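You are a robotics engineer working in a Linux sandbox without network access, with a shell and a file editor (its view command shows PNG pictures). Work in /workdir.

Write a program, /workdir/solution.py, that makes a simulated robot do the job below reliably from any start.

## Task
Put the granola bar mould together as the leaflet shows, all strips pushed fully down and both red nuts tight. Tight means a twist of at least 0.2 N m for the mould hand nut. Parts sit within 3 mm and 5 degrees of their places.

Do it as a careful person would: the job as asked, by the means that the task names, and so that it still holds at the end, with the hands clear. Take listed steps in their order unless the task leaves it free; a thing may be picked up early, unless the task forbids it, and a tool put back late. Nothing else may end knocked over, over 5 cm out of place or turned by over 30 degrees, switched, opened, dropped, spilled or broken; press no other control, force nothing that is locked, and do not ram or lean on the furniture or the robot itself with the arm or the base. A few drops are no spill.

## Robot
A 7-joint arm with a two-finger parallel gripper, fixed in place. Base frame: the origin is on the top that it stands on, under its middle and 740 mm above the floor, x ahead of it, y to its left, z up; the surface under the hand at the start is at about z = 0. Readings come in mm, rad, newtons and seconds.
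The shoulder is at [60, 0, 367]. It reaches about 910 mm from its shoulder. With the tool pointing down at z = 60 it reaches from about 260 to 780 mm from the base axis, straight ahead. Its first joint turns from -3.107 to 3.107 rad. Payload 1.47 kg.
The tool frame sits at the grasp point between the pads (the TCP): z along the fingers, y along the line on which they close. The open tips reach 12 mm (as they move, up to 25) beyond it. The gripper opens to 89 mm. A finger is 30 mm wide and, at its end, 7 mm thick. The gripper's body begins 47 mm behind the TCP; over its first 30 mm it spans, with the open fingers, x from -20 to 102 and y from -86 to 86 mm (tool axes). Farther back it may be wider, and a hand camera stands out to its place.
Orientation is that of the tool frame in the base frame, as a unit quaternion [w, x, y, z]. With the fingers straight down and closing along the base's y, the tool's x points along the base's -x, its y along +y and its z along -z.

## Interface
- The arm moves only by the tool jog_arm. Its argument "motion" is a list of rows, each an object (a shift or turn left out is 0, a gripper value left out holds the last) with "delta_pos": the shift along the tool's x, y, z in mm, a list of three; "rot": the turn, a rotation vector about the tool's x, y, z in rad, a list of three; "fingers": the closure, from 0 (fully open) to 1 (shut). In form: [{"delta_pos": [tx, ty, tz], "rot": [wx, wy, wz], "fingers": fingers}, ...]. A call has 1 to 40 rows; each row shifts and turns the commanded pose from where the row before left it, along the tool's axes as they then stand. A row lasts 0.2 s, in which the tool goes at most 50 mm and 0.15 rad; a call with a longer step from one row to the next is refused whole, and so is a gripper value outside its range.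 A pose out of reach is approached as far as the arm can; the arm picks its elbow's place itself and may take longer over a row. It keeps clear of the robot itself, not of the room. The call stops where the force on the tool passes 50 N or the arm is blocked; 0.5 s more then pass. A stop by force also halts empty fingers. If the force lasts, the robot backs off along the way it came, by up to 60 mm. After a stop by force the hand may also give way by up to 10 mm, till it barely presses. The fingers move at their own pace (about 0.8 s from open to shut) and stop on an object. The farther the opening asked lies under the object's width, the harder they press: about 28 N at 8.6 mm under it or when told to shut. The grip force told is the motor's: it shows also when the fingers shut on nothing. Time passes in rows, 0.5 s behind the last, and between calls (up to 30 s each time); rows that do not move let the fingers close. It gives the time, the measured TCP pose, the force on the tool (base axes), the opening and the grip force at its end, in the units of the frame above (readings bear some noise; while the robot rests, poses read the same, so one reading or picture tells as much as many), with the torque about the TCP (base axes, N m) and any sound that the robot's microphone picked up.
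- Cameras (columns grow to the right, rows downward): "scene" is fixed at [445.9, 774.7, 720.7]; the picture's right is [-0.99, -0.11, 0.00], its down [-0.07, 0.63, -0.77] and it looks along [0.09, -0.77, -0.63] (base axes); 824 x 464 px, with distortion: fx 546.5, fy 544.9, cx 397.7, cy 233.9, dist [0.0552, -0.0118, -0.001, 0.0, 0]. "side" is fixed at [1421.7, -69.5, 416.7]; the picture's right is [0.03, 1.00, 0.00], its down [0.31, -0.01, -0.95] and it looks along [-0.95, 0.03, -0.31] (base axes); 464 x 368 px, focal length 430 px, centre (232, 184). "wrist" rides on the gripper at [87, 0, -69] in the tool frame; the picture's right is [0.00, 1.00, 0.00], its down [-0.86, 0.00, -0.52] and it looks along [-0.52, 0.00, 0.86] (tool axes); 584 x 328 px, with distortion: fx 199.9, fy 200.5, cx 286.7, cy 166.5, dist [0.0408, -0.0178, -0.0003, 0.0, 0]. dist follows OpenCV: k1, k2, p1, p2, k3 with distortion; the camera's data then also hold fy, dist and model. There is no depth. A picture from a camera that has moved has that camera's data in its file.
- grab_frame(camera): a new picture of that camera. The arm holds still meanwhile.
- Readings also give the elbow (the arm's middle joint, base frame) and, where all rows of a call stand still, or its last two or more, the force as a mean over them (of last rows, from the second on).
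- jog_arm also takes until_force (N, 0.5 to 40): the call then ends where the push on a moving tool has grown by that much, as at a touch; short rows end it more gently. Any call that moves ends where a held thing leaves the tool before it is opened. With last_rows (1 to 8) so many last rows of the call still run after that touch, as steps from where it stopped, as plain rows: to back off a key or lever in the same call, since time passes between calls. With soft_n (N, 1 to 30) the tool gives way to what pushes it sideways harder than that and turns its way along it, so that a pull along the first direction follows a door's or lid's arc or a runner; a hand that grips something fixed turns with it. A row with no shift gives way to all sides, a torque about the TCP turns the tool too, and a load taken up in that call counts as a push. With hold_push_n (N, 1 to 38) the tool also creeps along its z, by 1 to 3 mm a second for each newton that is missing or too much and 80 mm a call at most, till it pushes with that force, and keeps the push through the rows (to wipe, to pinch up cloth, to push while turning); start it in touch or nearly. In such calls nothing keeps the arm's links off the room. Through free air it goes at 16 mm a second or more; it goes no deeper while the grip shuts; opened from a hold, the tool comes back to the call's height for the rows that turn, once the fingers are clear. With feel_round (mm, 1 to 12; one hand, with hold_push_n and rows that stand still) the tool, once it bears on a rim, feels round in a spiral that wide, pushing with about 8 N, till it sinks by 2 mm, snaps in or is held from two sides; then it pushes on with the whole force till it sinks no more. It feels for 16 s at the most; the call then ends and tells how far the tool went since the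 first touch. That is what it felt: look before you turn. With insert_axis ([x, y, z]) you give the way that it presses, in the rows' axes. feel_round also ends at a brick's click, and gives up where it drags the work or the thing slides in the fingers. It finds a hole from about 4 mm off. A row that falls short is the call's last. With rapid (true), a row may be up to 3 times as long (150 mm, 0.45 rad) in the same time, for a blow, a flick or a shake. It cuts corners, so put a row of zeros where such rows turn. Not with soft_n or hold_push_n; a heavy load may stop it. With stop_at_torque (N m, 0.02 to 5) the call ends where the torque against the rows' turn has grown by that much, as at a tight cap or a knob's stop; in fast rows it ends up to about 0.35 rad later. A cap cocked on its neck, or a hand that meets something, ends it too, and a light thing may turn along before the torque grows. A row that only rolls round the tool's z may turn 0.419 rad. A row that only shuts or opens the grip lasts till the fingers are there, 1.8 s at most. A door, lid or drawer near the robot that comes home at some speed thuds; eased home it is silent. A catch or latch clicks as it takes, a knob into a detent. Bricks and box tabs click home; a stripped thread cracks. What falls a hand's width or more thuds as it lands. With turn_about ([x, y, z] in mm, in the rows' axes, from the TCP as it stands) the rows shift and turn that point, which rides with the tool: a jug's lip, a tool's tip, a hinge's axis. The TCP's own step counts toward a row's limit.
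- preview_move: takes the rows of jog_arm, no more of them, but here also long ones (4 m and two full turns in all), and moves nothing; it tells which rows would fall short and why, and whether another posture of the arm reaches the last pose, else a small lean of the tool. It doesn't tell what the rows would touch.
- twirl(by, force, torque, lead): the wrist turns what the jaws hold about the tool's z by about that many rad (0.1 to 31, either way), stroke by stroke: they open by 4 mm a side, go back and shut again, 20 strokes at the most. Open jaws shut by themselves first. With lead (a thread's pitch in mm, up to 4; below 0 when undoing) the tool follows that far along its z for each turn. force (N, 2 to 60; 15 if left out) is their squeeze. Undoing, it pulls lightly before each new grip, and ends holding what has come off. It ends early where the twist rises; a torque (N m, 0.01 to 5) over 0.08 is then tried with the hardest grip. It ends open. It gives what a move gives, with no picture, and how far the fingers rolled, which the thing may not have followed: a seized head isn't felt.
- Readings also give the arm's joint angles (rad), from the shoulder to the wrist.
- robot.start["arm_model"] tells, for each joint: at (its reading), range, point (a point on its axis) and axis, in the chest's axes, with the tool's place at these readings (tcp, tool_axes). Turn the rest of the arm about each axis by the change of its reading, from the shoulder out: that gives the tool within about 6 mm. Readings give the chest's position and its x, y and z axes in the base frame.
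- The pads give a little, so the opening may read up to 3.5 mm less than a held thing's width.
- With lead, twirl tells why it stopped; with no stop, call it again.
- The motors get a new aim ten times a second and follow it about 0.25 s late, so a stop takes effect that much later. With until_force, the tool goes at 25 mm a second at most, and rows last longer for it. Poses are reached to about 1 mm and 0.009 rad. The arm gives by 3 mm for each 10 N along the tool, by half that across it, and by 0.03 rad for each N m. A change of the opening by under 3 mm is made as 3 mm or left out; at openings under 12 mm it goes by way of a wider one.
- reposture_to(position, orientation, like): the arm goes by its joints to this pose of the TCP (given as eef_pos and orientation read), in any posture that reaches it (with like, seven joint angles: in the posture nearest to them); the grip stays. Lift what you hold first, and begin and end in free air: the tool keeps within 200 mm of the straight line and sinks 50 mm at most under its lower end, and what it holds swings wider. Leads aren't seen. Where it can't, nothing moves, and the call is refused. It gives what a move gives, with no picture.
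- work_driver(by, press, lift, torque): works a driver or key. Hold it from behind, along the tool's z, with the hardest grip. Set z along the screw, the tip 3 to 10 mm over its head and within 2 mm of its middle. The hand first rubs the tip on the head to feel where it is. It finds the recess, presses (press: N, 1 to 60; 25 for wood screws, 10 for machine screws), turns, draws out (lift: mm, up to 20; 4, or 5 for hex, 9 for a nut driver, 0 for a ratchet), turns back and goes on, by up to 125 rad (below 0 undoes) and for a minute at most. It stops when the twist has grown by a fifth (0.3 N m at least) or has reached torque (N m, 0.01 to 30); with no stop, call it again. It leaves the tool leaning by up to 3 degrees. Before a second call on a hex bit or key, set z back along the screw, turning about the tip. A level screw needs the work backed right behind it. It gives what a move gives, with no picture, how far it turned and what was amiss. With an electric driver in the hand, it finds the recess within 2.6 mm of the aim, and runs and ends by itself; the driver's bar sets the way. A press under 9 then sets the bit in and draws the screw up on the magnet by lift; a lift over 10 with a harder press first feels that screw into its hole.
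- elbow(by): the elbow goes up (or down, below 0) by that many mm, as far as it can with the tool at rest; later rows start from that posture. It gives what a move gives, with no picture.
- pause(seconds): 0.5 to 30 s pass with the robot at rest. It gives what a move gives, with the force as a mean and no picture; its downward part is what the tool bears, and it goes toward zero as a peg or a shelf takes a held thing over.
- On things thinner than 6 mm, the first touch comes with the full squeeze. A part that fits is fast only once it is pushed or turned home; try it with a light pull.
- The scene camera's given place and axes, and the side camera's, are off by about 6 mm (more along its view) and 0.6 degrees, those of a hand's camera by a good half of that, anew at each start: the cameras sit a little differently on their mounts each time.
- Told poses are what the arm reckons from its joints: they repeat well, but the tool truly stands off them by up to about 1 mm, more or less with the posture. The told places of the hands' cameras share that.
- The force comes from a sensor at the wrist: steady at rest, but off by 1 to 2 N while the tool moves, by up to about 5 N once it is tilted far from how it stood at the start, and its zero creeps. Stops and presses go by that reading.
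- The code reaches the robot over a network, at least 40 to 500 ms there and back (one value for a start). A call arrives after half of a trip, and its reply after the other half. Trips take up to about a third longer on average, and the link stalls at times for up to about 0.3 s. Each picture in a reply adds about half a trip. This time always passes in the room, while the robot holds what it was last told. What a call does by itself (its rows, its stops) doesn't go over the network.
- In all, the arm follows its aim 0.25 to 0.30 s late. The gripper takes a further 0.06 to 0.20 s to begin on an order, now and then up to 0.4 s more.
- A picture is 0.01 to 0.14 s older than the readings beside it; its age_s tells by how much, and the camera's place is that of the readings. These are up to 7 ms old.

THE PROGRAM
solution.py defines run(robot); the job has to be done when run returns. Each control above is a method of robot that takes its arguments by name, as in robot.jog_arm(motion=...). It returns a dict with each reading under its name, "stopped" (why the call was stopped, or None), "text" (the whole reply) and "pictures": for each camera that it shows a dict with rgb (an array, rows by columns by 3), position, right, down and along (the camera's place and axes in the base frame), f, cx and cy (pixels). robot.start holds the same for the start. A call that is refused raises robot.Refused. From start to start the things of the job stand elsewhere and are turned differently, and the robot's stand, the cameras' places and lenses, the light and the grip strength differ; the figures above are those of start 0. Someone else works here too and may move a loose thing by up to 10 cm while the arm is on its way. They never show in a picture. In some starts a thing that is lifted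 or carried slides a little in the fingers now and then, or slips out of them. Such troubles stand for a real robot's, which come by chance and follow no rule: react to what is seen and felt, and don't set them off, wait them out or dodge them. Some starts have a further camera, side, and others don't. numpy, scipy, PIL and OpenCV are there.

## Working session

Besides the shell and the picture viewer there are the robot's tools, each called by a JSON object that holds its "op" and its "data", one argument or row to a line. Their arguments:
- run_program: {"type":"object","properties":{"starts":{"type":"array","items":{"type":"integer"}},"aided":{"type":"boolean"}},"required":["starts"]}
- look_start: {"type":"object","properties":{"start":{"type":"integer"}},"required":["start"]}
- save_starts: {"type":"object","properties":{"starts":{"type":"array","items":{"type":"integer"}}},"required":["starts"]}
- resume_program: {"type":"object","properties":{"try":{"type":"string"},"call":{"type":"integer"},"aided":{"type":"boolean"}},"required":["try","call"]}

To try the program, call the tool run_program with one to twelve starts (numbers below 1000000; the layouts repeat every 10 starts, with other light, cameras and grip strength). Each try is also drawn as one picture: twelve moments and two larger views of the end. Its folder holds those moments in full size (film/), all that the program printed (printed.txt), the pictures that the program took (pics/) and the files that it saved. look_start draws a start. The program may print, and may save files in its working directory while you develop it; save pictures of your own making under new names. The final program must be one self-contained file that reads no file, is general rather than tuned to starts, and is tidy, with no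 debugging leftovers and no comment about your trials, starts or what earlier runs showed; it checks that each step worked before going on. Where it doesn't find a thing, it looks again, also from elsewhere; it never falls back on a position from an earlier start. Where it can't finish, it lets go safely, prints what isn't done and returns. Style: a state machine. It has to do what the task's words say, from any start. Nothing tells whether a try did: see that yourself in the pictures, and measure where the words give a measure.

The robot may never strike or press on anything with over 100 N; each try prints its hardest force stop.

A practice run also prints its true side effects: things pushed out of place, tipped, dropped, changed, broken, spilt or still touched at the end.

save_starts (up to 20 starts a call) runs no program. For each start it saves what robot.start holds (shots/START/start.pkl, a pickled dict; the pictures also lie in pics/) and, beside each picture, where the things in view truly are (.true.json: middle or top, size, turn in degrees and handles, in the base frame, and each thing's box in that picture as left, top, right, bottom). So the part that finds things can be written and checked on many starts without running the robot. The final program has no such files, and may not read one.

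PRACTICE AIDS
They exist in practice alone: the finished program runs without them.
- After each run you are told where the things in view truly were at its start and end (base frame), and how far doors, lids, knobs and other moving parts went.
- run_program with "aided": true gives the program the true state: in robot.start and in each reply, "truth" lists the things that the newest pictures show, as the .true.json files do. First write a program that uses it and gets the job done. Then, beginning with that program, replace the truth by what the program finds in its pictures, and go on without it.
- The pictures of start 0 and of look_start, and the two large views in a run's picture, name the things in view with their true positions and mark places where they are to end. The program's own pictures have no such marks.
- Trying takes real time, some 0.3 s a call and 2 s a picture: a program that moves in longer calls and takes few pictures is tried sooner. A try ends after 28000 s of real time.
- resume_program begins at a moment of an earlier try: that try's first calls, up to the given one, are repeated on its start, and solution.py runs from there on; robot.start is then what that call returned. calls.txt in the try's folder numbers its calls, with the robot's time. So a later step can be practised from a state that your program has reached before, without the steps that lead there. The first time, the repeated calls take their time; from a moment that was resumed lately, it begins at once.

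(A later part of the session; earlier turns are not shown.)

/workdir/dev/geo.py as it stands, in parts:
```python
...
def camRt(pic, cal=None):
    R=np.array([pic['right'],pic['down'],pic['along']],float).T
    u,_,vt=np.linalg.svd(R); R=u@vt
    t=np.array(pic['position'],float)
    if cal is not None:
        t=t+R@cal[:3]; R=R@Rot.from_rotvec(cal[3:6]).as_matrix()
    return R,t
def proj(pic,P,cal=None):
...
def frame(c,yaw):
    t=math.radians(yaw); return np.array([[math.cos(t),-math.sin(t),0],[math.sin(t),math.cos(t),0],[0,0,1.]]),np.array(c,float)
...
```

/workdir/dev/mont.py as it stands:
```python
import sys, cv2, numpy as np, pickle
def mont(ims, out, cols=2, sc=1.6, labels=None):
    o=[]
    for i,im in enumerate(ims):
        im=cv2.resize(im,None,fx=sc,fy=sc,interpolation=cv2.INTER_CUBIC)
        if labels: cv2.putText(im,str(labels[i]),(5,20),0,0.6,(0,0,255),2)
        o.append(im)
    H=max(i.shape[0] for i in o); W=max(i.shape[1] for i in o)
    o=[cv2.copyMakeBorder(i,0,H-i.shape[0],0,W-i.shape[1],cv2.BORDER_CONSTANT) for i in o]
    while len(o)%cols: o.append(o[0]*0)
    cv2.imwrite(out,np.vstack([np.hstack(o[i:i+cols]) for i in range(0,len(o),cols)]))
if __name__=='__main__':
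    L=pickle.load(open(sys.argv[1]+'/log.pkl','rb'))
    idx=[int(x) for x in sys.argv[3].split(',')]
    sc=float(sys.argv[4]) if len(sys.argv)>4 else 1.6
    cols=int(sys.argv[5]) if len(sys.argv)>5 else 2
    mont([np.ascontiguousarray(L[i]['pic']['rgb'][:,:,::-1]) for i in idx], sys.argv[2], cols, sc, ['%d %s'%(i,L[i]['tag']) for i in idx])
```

View /workdir/v/a.png

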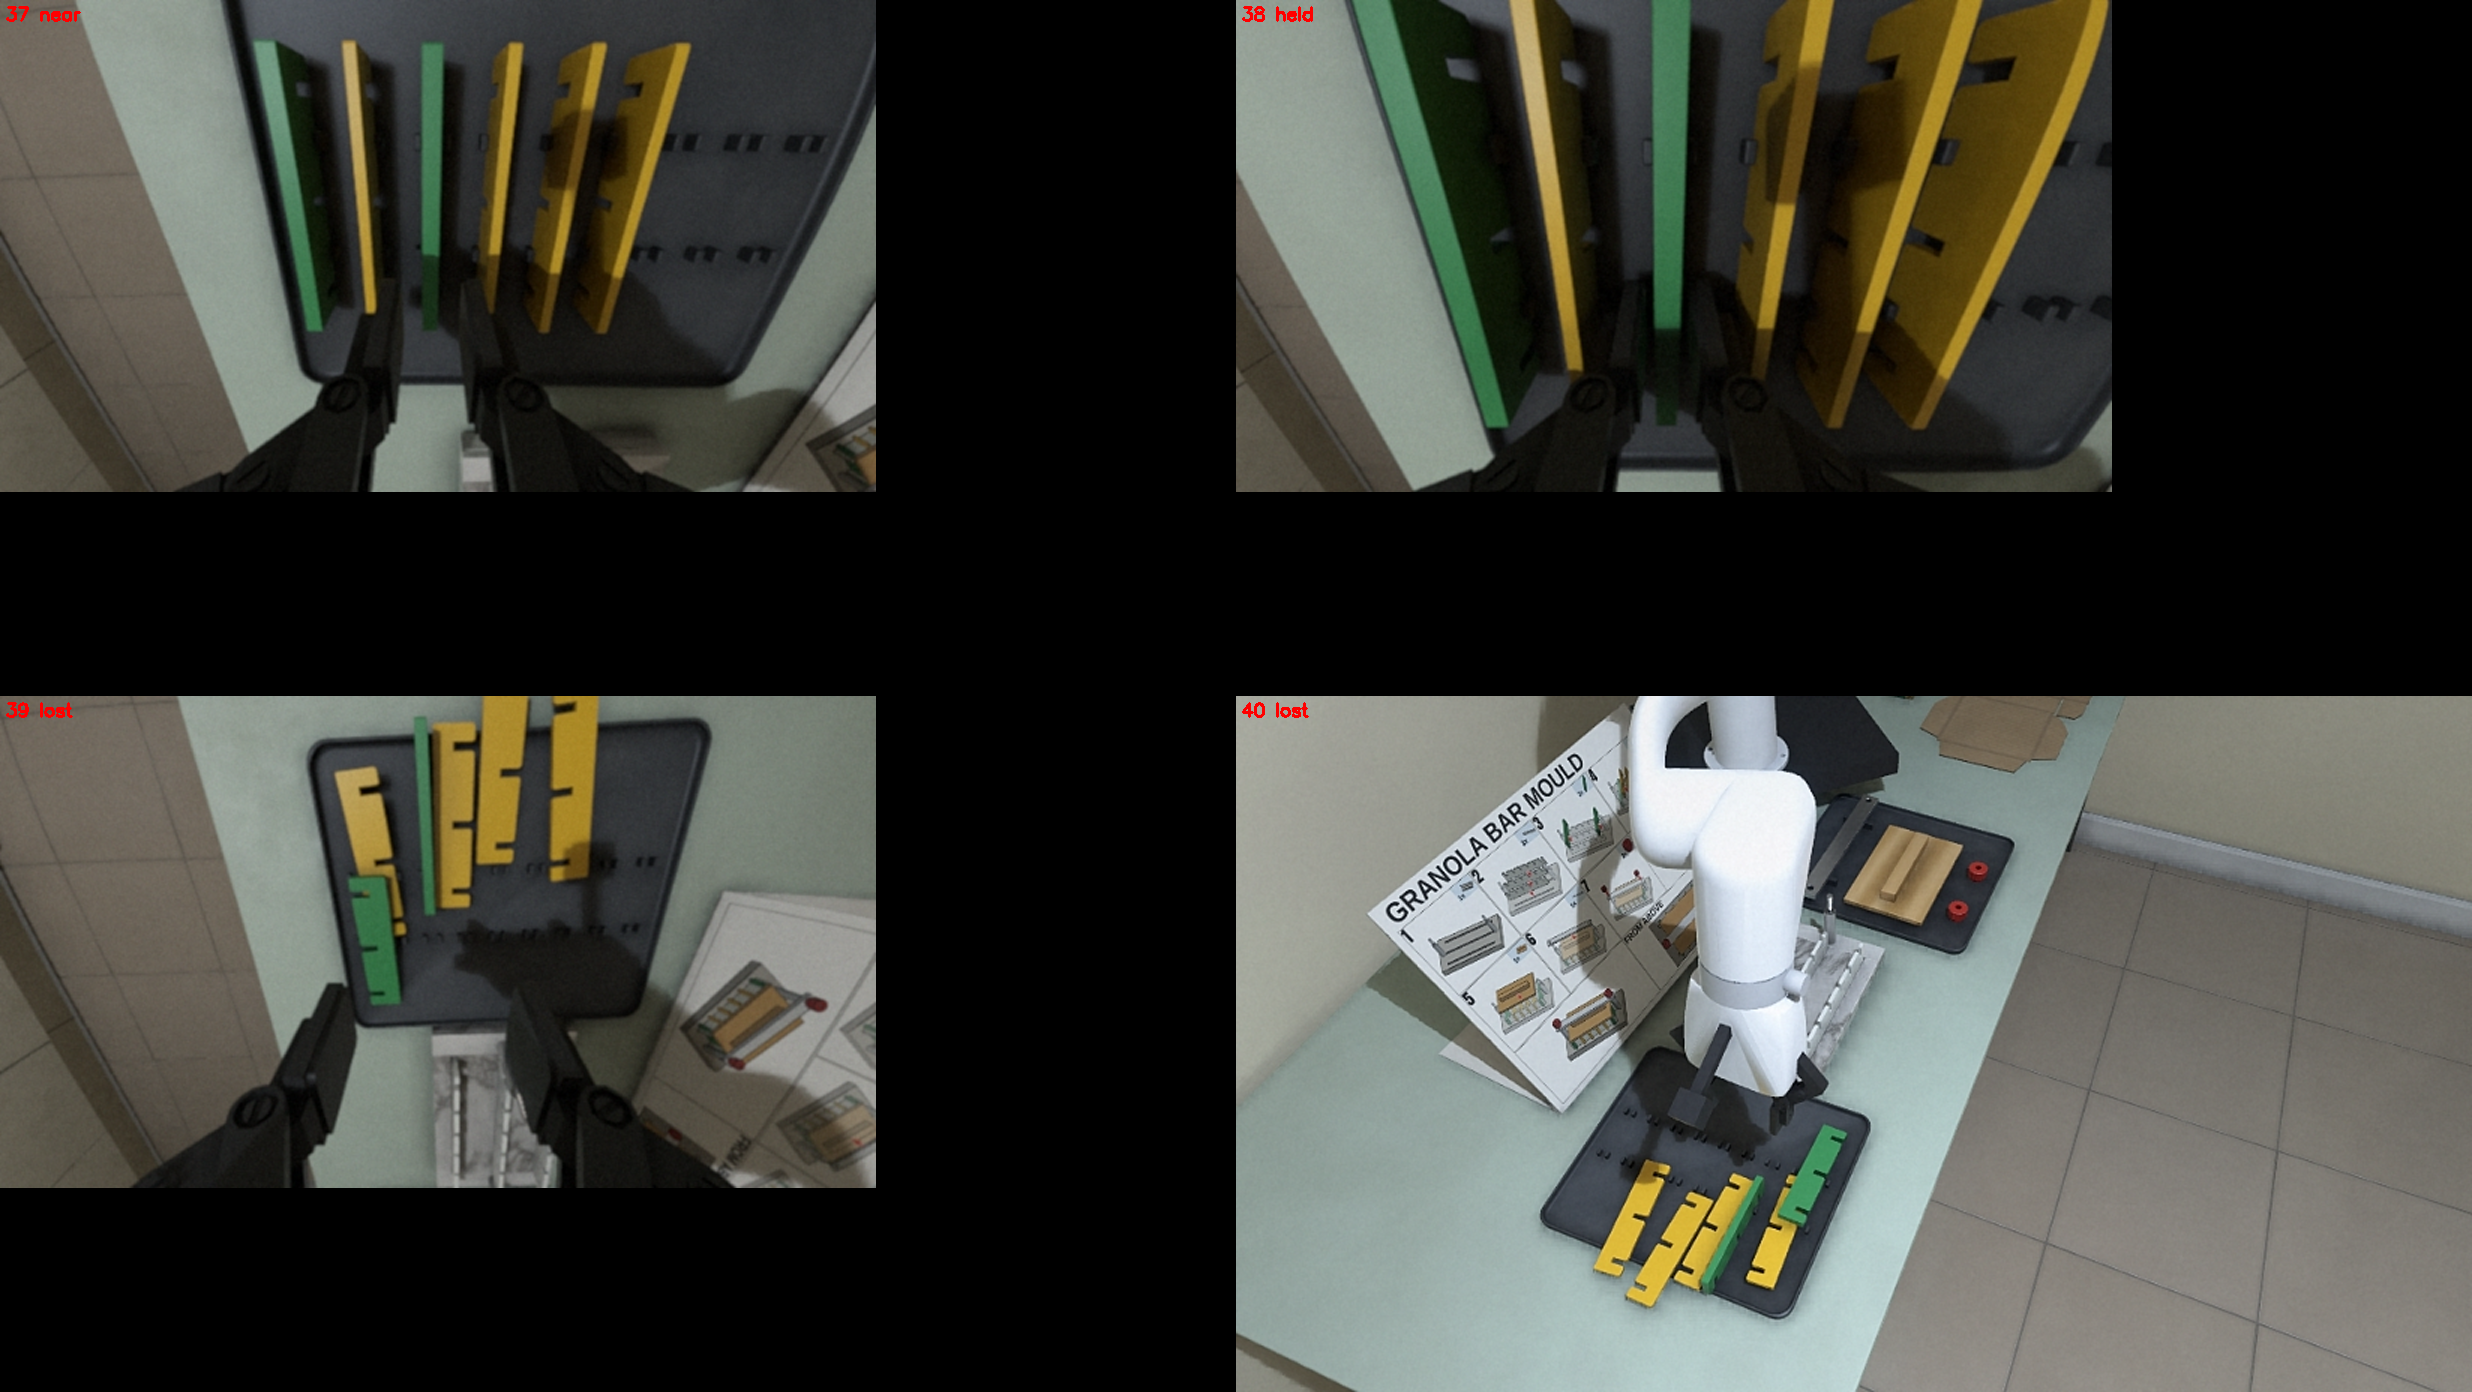

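```bash
cd /workdir && cat > dev/ds.py <<'E'
import glob, pickle, numpy as np, cv2, sys
sys.path.insert(0,'/workdir/dev')
from mont import mont
RUNS=sorted(glob.glob('/workdir/runs/012_*'))+sorted(glob.glob('/workdir/runs/019_*'))
def load(r): return pickle.load(open(r+'/log.pkl','rb'))
def bgr(e): return np.ascontiguousarray(e['pic']['rgb'][:,:,::-1])
E
python3 - <<'E'
import sys; sys.path.insert(0,'dev')
from ds import *
ims=[];lab=[]
for r in RUNS[6:]:
    L=load(r)
    if len(ims)<12:
        k=len(ims)%3
        ims.append(bgr(L[k])); lab.append(r[-7:]+' %d'%k)
for r,k in ((RUNS[6],9),(RUNS[8],36)):
    L=load(r); ims.append(bgr(L[k])); lab.append(r[-7:]+' %d'%k)
mont(ims,'v/a.png',3,1.0,lab)
E
```

```text
(no output)
```

View /workdir/v/a.png

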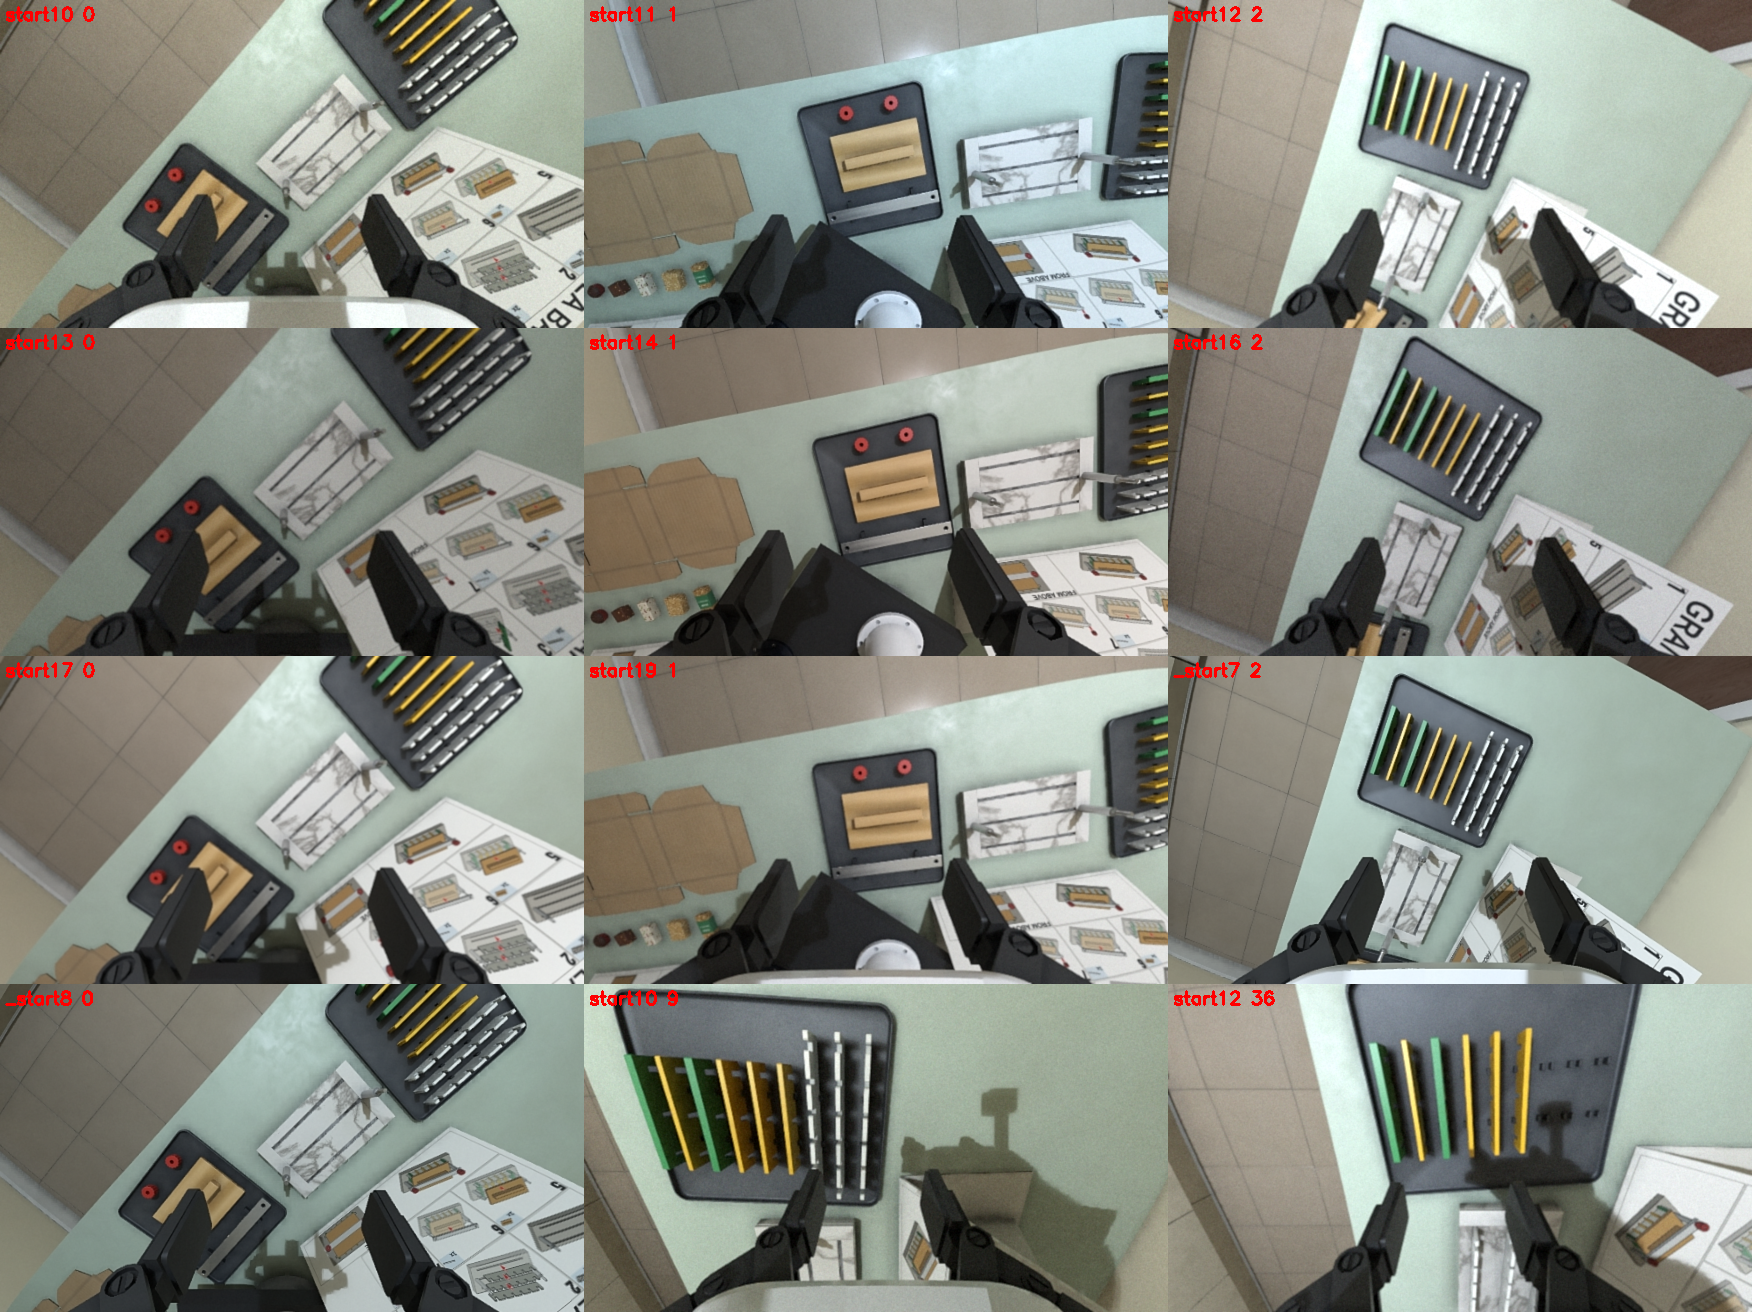

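```bash
cd /workdir && cd dev && python3 fit1.py 2>&1 | head -4; cd ..; python3 - <<'E'
import sys; sys.path.insert(0,'dev')
from ds import *
from geo import *
from collections import defaultdict
D=defaultdict(list)
for r in RUNS:
    L=load(r)
    cams=[]
    for e in L:
        if e['cam']!='wrist': continue
        if not cams:
            R,t=camRt(e['pic']); cams=[1]; print(r[-12:], np.round(e['R'].T@(t-e['p']),1), np.round(e['R'].T@R[:,2],3), round(e['pic']['f'],1), e['pic']['cx'], e['pic']['cy'], e['pic']['rgb'].shape)
        if e['tag'] not in ('near','over','cal'): continue
        for t in e['truth']:
            n=t['name']; c=np.array(t['centre'],float); F,_=frame(c,t['yaw'])
            if t['tilt']>3 or np.linalg.norm(c[:2]-e['p'][:2])>70: continue
            s=np.linspace(-.45,.45,30)[:,None]
            if n in('long rail','end wall','bar divider','clamp bar'): P=c+F[:,0]*s*t['size'][0]; P[:,2]=t['foot_top_z'][1]
            elif n=='pressing plate': P=c+F[:,0]*s*170+F[:,1]*40; P[:,2]=19
            elif 'nut' in n: P=c+9*np.c_[np.cos(s*7),np.sin(s*7),s*0]; P[:,2]=24
            elif 'slab' in n and e['tag']=='cal': P=c+F[:,0]*s*200+F[:,1]*26; P[:,2]=22
            else: continue
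            if P[0,2]>45: continue
            uv=proj(e['pic'],P); ok=(uv[:,0]>0)&(uv[:,0]<583)&(uv[:,1]>0)&(uv[:,1]<260)
            if ok.sum()<10: continue
            col=e['pic']['rgb'][uv[ok,1].round().astype(int),uv[ok,0].round().astype(int)].astype(float)
            D[n].append(np.median(col,0))
            if 'slab' in n:
                P=c+F[:,0]*s*200-F[:,1]*100; P[:,2]=0;uv=proj(e['pic'],P); ok=(uv[:,0]>0)&(uv[:,0]<583)&(uv[:,1]>0)&(uv[:,1]<200)
                if ok.sum()>10: D['table'].append(np.median(e['pic']['rgb'][uv[ok,1].round().astype(int),uv[ok,0].round().astype(int)].astype(float),0))
np.set_printoptions(precision=2)
for n,v in D.items():
    v=np.array(v); a=np.log((v[:,0]+3)/(v[:,1]+3)); b=np.log((v[:,2]+3)/(v[:,1]+3)); q=[1,10,50,90,99]
    print(n,len(v),'max',np.percentile(v.max(1),q),'r/g',np.percentile(a,q),'b/g',np.percentile(b,q))
E
```

```text
4 0.18971459810875183 {'cx': 2.4621, 'cy': 0.3798, 'cz': 1.2731, 'rx': 0.001, 'ry': 0.0003, 'rz': -0.0046, 'fs': 0.0003, 'x': 463.5469, 'y': -73.3702, 'yaw': 135.0939, 'h': 21.8153, 'pitch': 52.068, 'gw': 3.0116, 'gl': 98.0224, 'hl': 124.9334, 'hw': 74.7528, 'bias': -0.139, 'hg': 20.9479}
2.5 0.18179821631059695 {'cx': 2.5091, 'cy': 0.3513, 'cz': 1.2434, 'rx': 0.0008, 'ry': 0.0001, 'rz': -0.0046, 'fs': 0.0002, 'x': 463.5453, 'y': -73.3705, 'yaw': 135.0894, 'h': 21.867, 'pitch': 52.0683, 'gw': 3.0143, 'gl': 98.0156, 'hl': 124.9118, 'hw': 74.7592, 'bias': -0.13, 'hg': 20.9209}
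2 0.1771677861647551 {'cx': 2.508, 'cy': 0.3407, 'cz': 1.2394, 'rx': 0.0008, 'ry': 0.0001, 'rz': -0.0046, 'fs': 0.0002, 'x': 463.5422, 'y': -73.3777, 'yaw': 135.0861, 'h': 21.8666, 'pitch': 52.0696, 'gw': 3.0145, 'gl': 98.0219, 'hl': 124.9115, 'hw': 74.7636, 'bias': -0.1252, 'hg': 20.8601}
2 0.1769342274109123 {'cx': 2.5045, 'cy': 0.3405, 'cz': 1.2415, 'rx': 0.0008, 'ry': 0.0001, 'rz': -0.0046, 'fs': 0.0002, 'x': 463.5415, 'y': -73.3782, 'yaw': 135.0862, 'h': 21.8637, 'pitch': 52.0676, 'gw': 3.0112, 'gl': 98.0207, 'hl': 124.9136, 'hw': 74.765, 'bias': -0.1268, 'hg': 20.8578}Traceback (most recent call last):
  File "<stdin>", line 7, in <module>
  File "/workdir/dev/geo.py", line 39, in load
    def load(r): return pickle.load(open('/workdir/runs/%s/log.pkl'%r,'rb'))
                                    ~~~~^^^^^^^^^^^^^^^^^^^^^^^^^^^^^^^^^^^
FileNotFoundError: [Errno 2] No such file or directory: '/workdir/runs//workdir/runs/012_start1/log.pkl'
```

```bash
cd /workdir && cat > dev/col.py <<'E'
import sys; sys.path.insert(0,'dev')
from geo import *
from ds import *
from collections import defaultdict
D=defaultdict(list)
for r in RUNS:
    L=load(r)
    cams=[]
    for e in L:
        if e['cam']!='wrist': continue
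        if not cams:
            R,t=camRt(e['pic']); cams=[1]; print(r[-12:], np.round(e['R'].T@(t-e['p']),1), np.round(e['R'].T@R[:,2],3), round(e['pic']['f'],1), e['pic']['cx'], e['pic']['cy'], e['pic']['rgb'].shape)
        if e['tag'] not in ('near','over','cal'): continue
        for t in e['truth']:
            n=t['name']; c=np.array(t['centre'],float); F,_=frame(c,t['yaw'])
            if t['tilt']>3 or np.linalg.norm(c[:2]-e['p'][:2])>70: continue
            s=np.linspace(-.45,.45,30)[:,None]
            if n in('long rail','end wall','bar divider','clamp bar'): P=c+F[:,0]*s*t['size'][0]; P[:,2]=t['foot_top_z'][1]
            elif n=='pressing plate': P=c+F[:,0]*s*170+F[:,1]*40; P[:,2]=19
            elif 'nut' in n: P=c+9*np.c_[np.cos(s*7),np.sin(s*7),s*0]; P[:,2]=24
            elif 'slab' in n and e['tag']=='cal': P=c+F[:,0]*s*200+F[:,1]*26; P[:,2]=22
            else: continue
            if P[0,2]>45: continue
            uv=proj(e['pic'],P); ok=(uv[:,0]>0)&(uv[:,0]<583)&(uv[:,1]>0)&(uv[:,1]<260)
            if ok.sum()<10: continue
            col=e['pic']['rgb'][uv[ok,1].round().astype(int),uv[ok,0].round().astype(int)].astype(float)
            D[n].append(np.median(col,0))
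            if 'slab' in n:
                P=c+F[:,0]*s*200-F[:,1]*100; P[:,2]=0;uv=proj(e['pic'],P); ok=(uv[:,0]>0)&(uv[:,0]<583)&(uv[:,1]>0)&(uv[:,1]<200)
                if ok.sum()>10: D['table'].append(np.median(e['pic']['rgb'][uv[ok,1].round().astype(int),uv[ok,0].round().astype(int)].astype(float),0))
np.set_printoptions(precision=2)
for n,v in D.items():
    v=np.array(v); a=np.log((v[:,0]+3)/(v[:,1]+3)); b=np.log((v[:,2]+3)/(v[:,1]+3)); q=[1,10,50,90,99]
    print(n,len(v),'max',np.percentile(v.max(1),q),'r/g',np.percentile(a,q),'b/g',np.percentile(b,q))
E
python3 dev/col.py; python3 - <<'E'
import sys; sys.path.insert(0,'/workdir/dev')
from ds import *
L=load(RUNS[7]); print([(i,e['tag']) for i,e in enumerate(L) if e['tag'] in('above','near')])
E
```

```text
s/012_start1 [ 87.4   0.7 -71.5] [-0.518  0.     0.855] 199.9 286.7 166.5 (328, 584, 3)
/012_start15 [ 87.3   0.4 -71.4] [-0.518 -0.     0.855] 199.9 286.7 166.5 (328, 584, 3)
s/012_start2 [ 87.6   0.2 -71.6] [-0.516 -0.001  0.857] 199.9 286.7 166.5 (328, 584, 3)
s/012_start3 [ 87.1   0.7 -71.6] [-0.518 -0.001  0.856] 199.9 286.7 166.5 (328, 584, 3)
s/012_start4 [ 87.2   0.8 -71.5] [-0.519 -0.002  0.855] 199.9 286.7 166.5 (328, 584, 3)
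s/012_start6 [ 87.4   0.6 -71.6] [-0.517  0.001  0.856] 199.9 286.7 166.5 (328, 584, 3)
/019_start10 [ 87.1   0.4 -71.6] [-0.517 -0.     0.856] 199.9 286.7 166.5 (328, 584, 3)
/019_start11 [ 87.1   0.3 -71.6] [-0.516  0.     0.857] 199.9 286.7 166.5 (328, 584, 3)
/019_start12 [ 87.4   0.7 -71.5] [-0.518  0.002  0.855] 199.9 286.7 166.5 (328, 584, 3)
/019_start13 [ 87.4   0.5 -71.3] [-0.518 -0.002  0.855] 199.9 286.7 166.5 (328, 584, 3)
/019_start14 [ 87.1   0.6 -71.7] [-0.519  0.     0.855] 199.9 286.7 166.5 (328, 584, 3)
/019_start16 [ 87.2   0.7 -71.6] [-0.518 -0.001  0.856] 199.9 286.7 166.5 (328, 584, 3)
/019_start17 [ 87.    0.5 -71.7] [-0.515  0.001  0.857] 199.9 286.7 166.5 (328, 584, 3)
/019_start19 [ 87.3   0.5 -71.9] [-0.516  0.001  0.856] 199.9 286.7 166.5 (328, 584, 3)
s/019_start7 [ 87.4   0.6 -71.7] [-0.516 -0.001  0.857] 199.9 286.7 166.5 (328, 584, 3)
s/019_start8 [ 87.4   0.8 -71.3] [-0.519 -0.001  0.855] 199.9 286.7 166.5 (328, 584, 3)
bar mould slab 90 max [145.06 171.45 199.75 240.75 254.  ] r/g [-0.08 -0.05 -0.01  0.01  0.02] b/g [-0.05 -0.03 -0.    0.03  0.04]
table 80 max [135.06 163.85 190.5  227.05 248.73] r/g [-0.15 -0.12 -0.09 -0.06 -0.05] b/g [-0.09 -0.07 -0.04 -0.01  0.01]
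long rail 176 max [ 66.25 120.   221.5  255.   255.  ] r/g [-0.08 -0.06 -0.03  0.    0.01] b/g [-0.06 -0.02  0.    0.03  0.07]
bar divider 395 max [ 67.88 123.4  228.   255.   255.  ] r/g [0.   0.06 0.14 0.2  0.31] b/g [-1.78 -1.09 -0.81 -0.55 -0.26]
end wall 77 max [ 90.34 140.9  168.5  202.1  231.5 ] r/g [-0.75 -0.69 -0.58 -0.48 -0.42] b/g [-0.56 -0.42 -0.34 -0.25 -0.22]
pressing plate 40 max [134.31 158.25 187.   211.7  236.05] r/g [0.09 0.09 0.14 0.18 0.19] b/g [-0.38 -0.36 -0.32 -0.25 -0.24]
clamp bar 30 max [ 66.92  84.6  107.   124.9  148.78] r/g [-0.04 -0.03  0.    0.04  0.06] b/g [-0.13 -0.1  -0.05 -0.01  0.  ]
mould hand nut 64 max [102.91 129.9  160.25 193.5  210.66] r/g [0.79 0.97 1.06 1.13 1.18] b/g [-0.14 -0.12 -0.08 -0.04 -0.03]
[(10, 'near'), (13, 'above'), (19, 'near'), (22, 'above'), (28, 'near'), (31, 'above'), (37, 'near'), (40, 'above'), (46, 'near'), (49, 'above'), (55, 'near'), (60, 'near'), (63, 'above'), (69, 'near'), (72, 'above'), (78, 'near'), (81, 'above'), (87, 'near'), (92, 'near'), (97, 'near'), (102, 'near'), (107, 'near'), (112, 'near'), (117, 'near'), (122, 'near'), (125, 'above')]
```

```bash
cd /workdir && python3 - <<'E'
import sys; sys.path.insert(0,'/workdir/dev')
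from ds import *
ims=[];lab=[]
for r,ks in ((RUNS[7],(3,4,5,6)),(RUNS[12],(7,8,22,49)),(RUNS[6],(53,98,107,116))):
    L=load(r)
    for k in ks: ims.append(bgr(L[k])); lab.append(r[-7:]+' %d %s'%(k,L[k]['tag']))
mont(ims,'v/a.png',3,1.1,lab)
E
```

```text
(no output)
```

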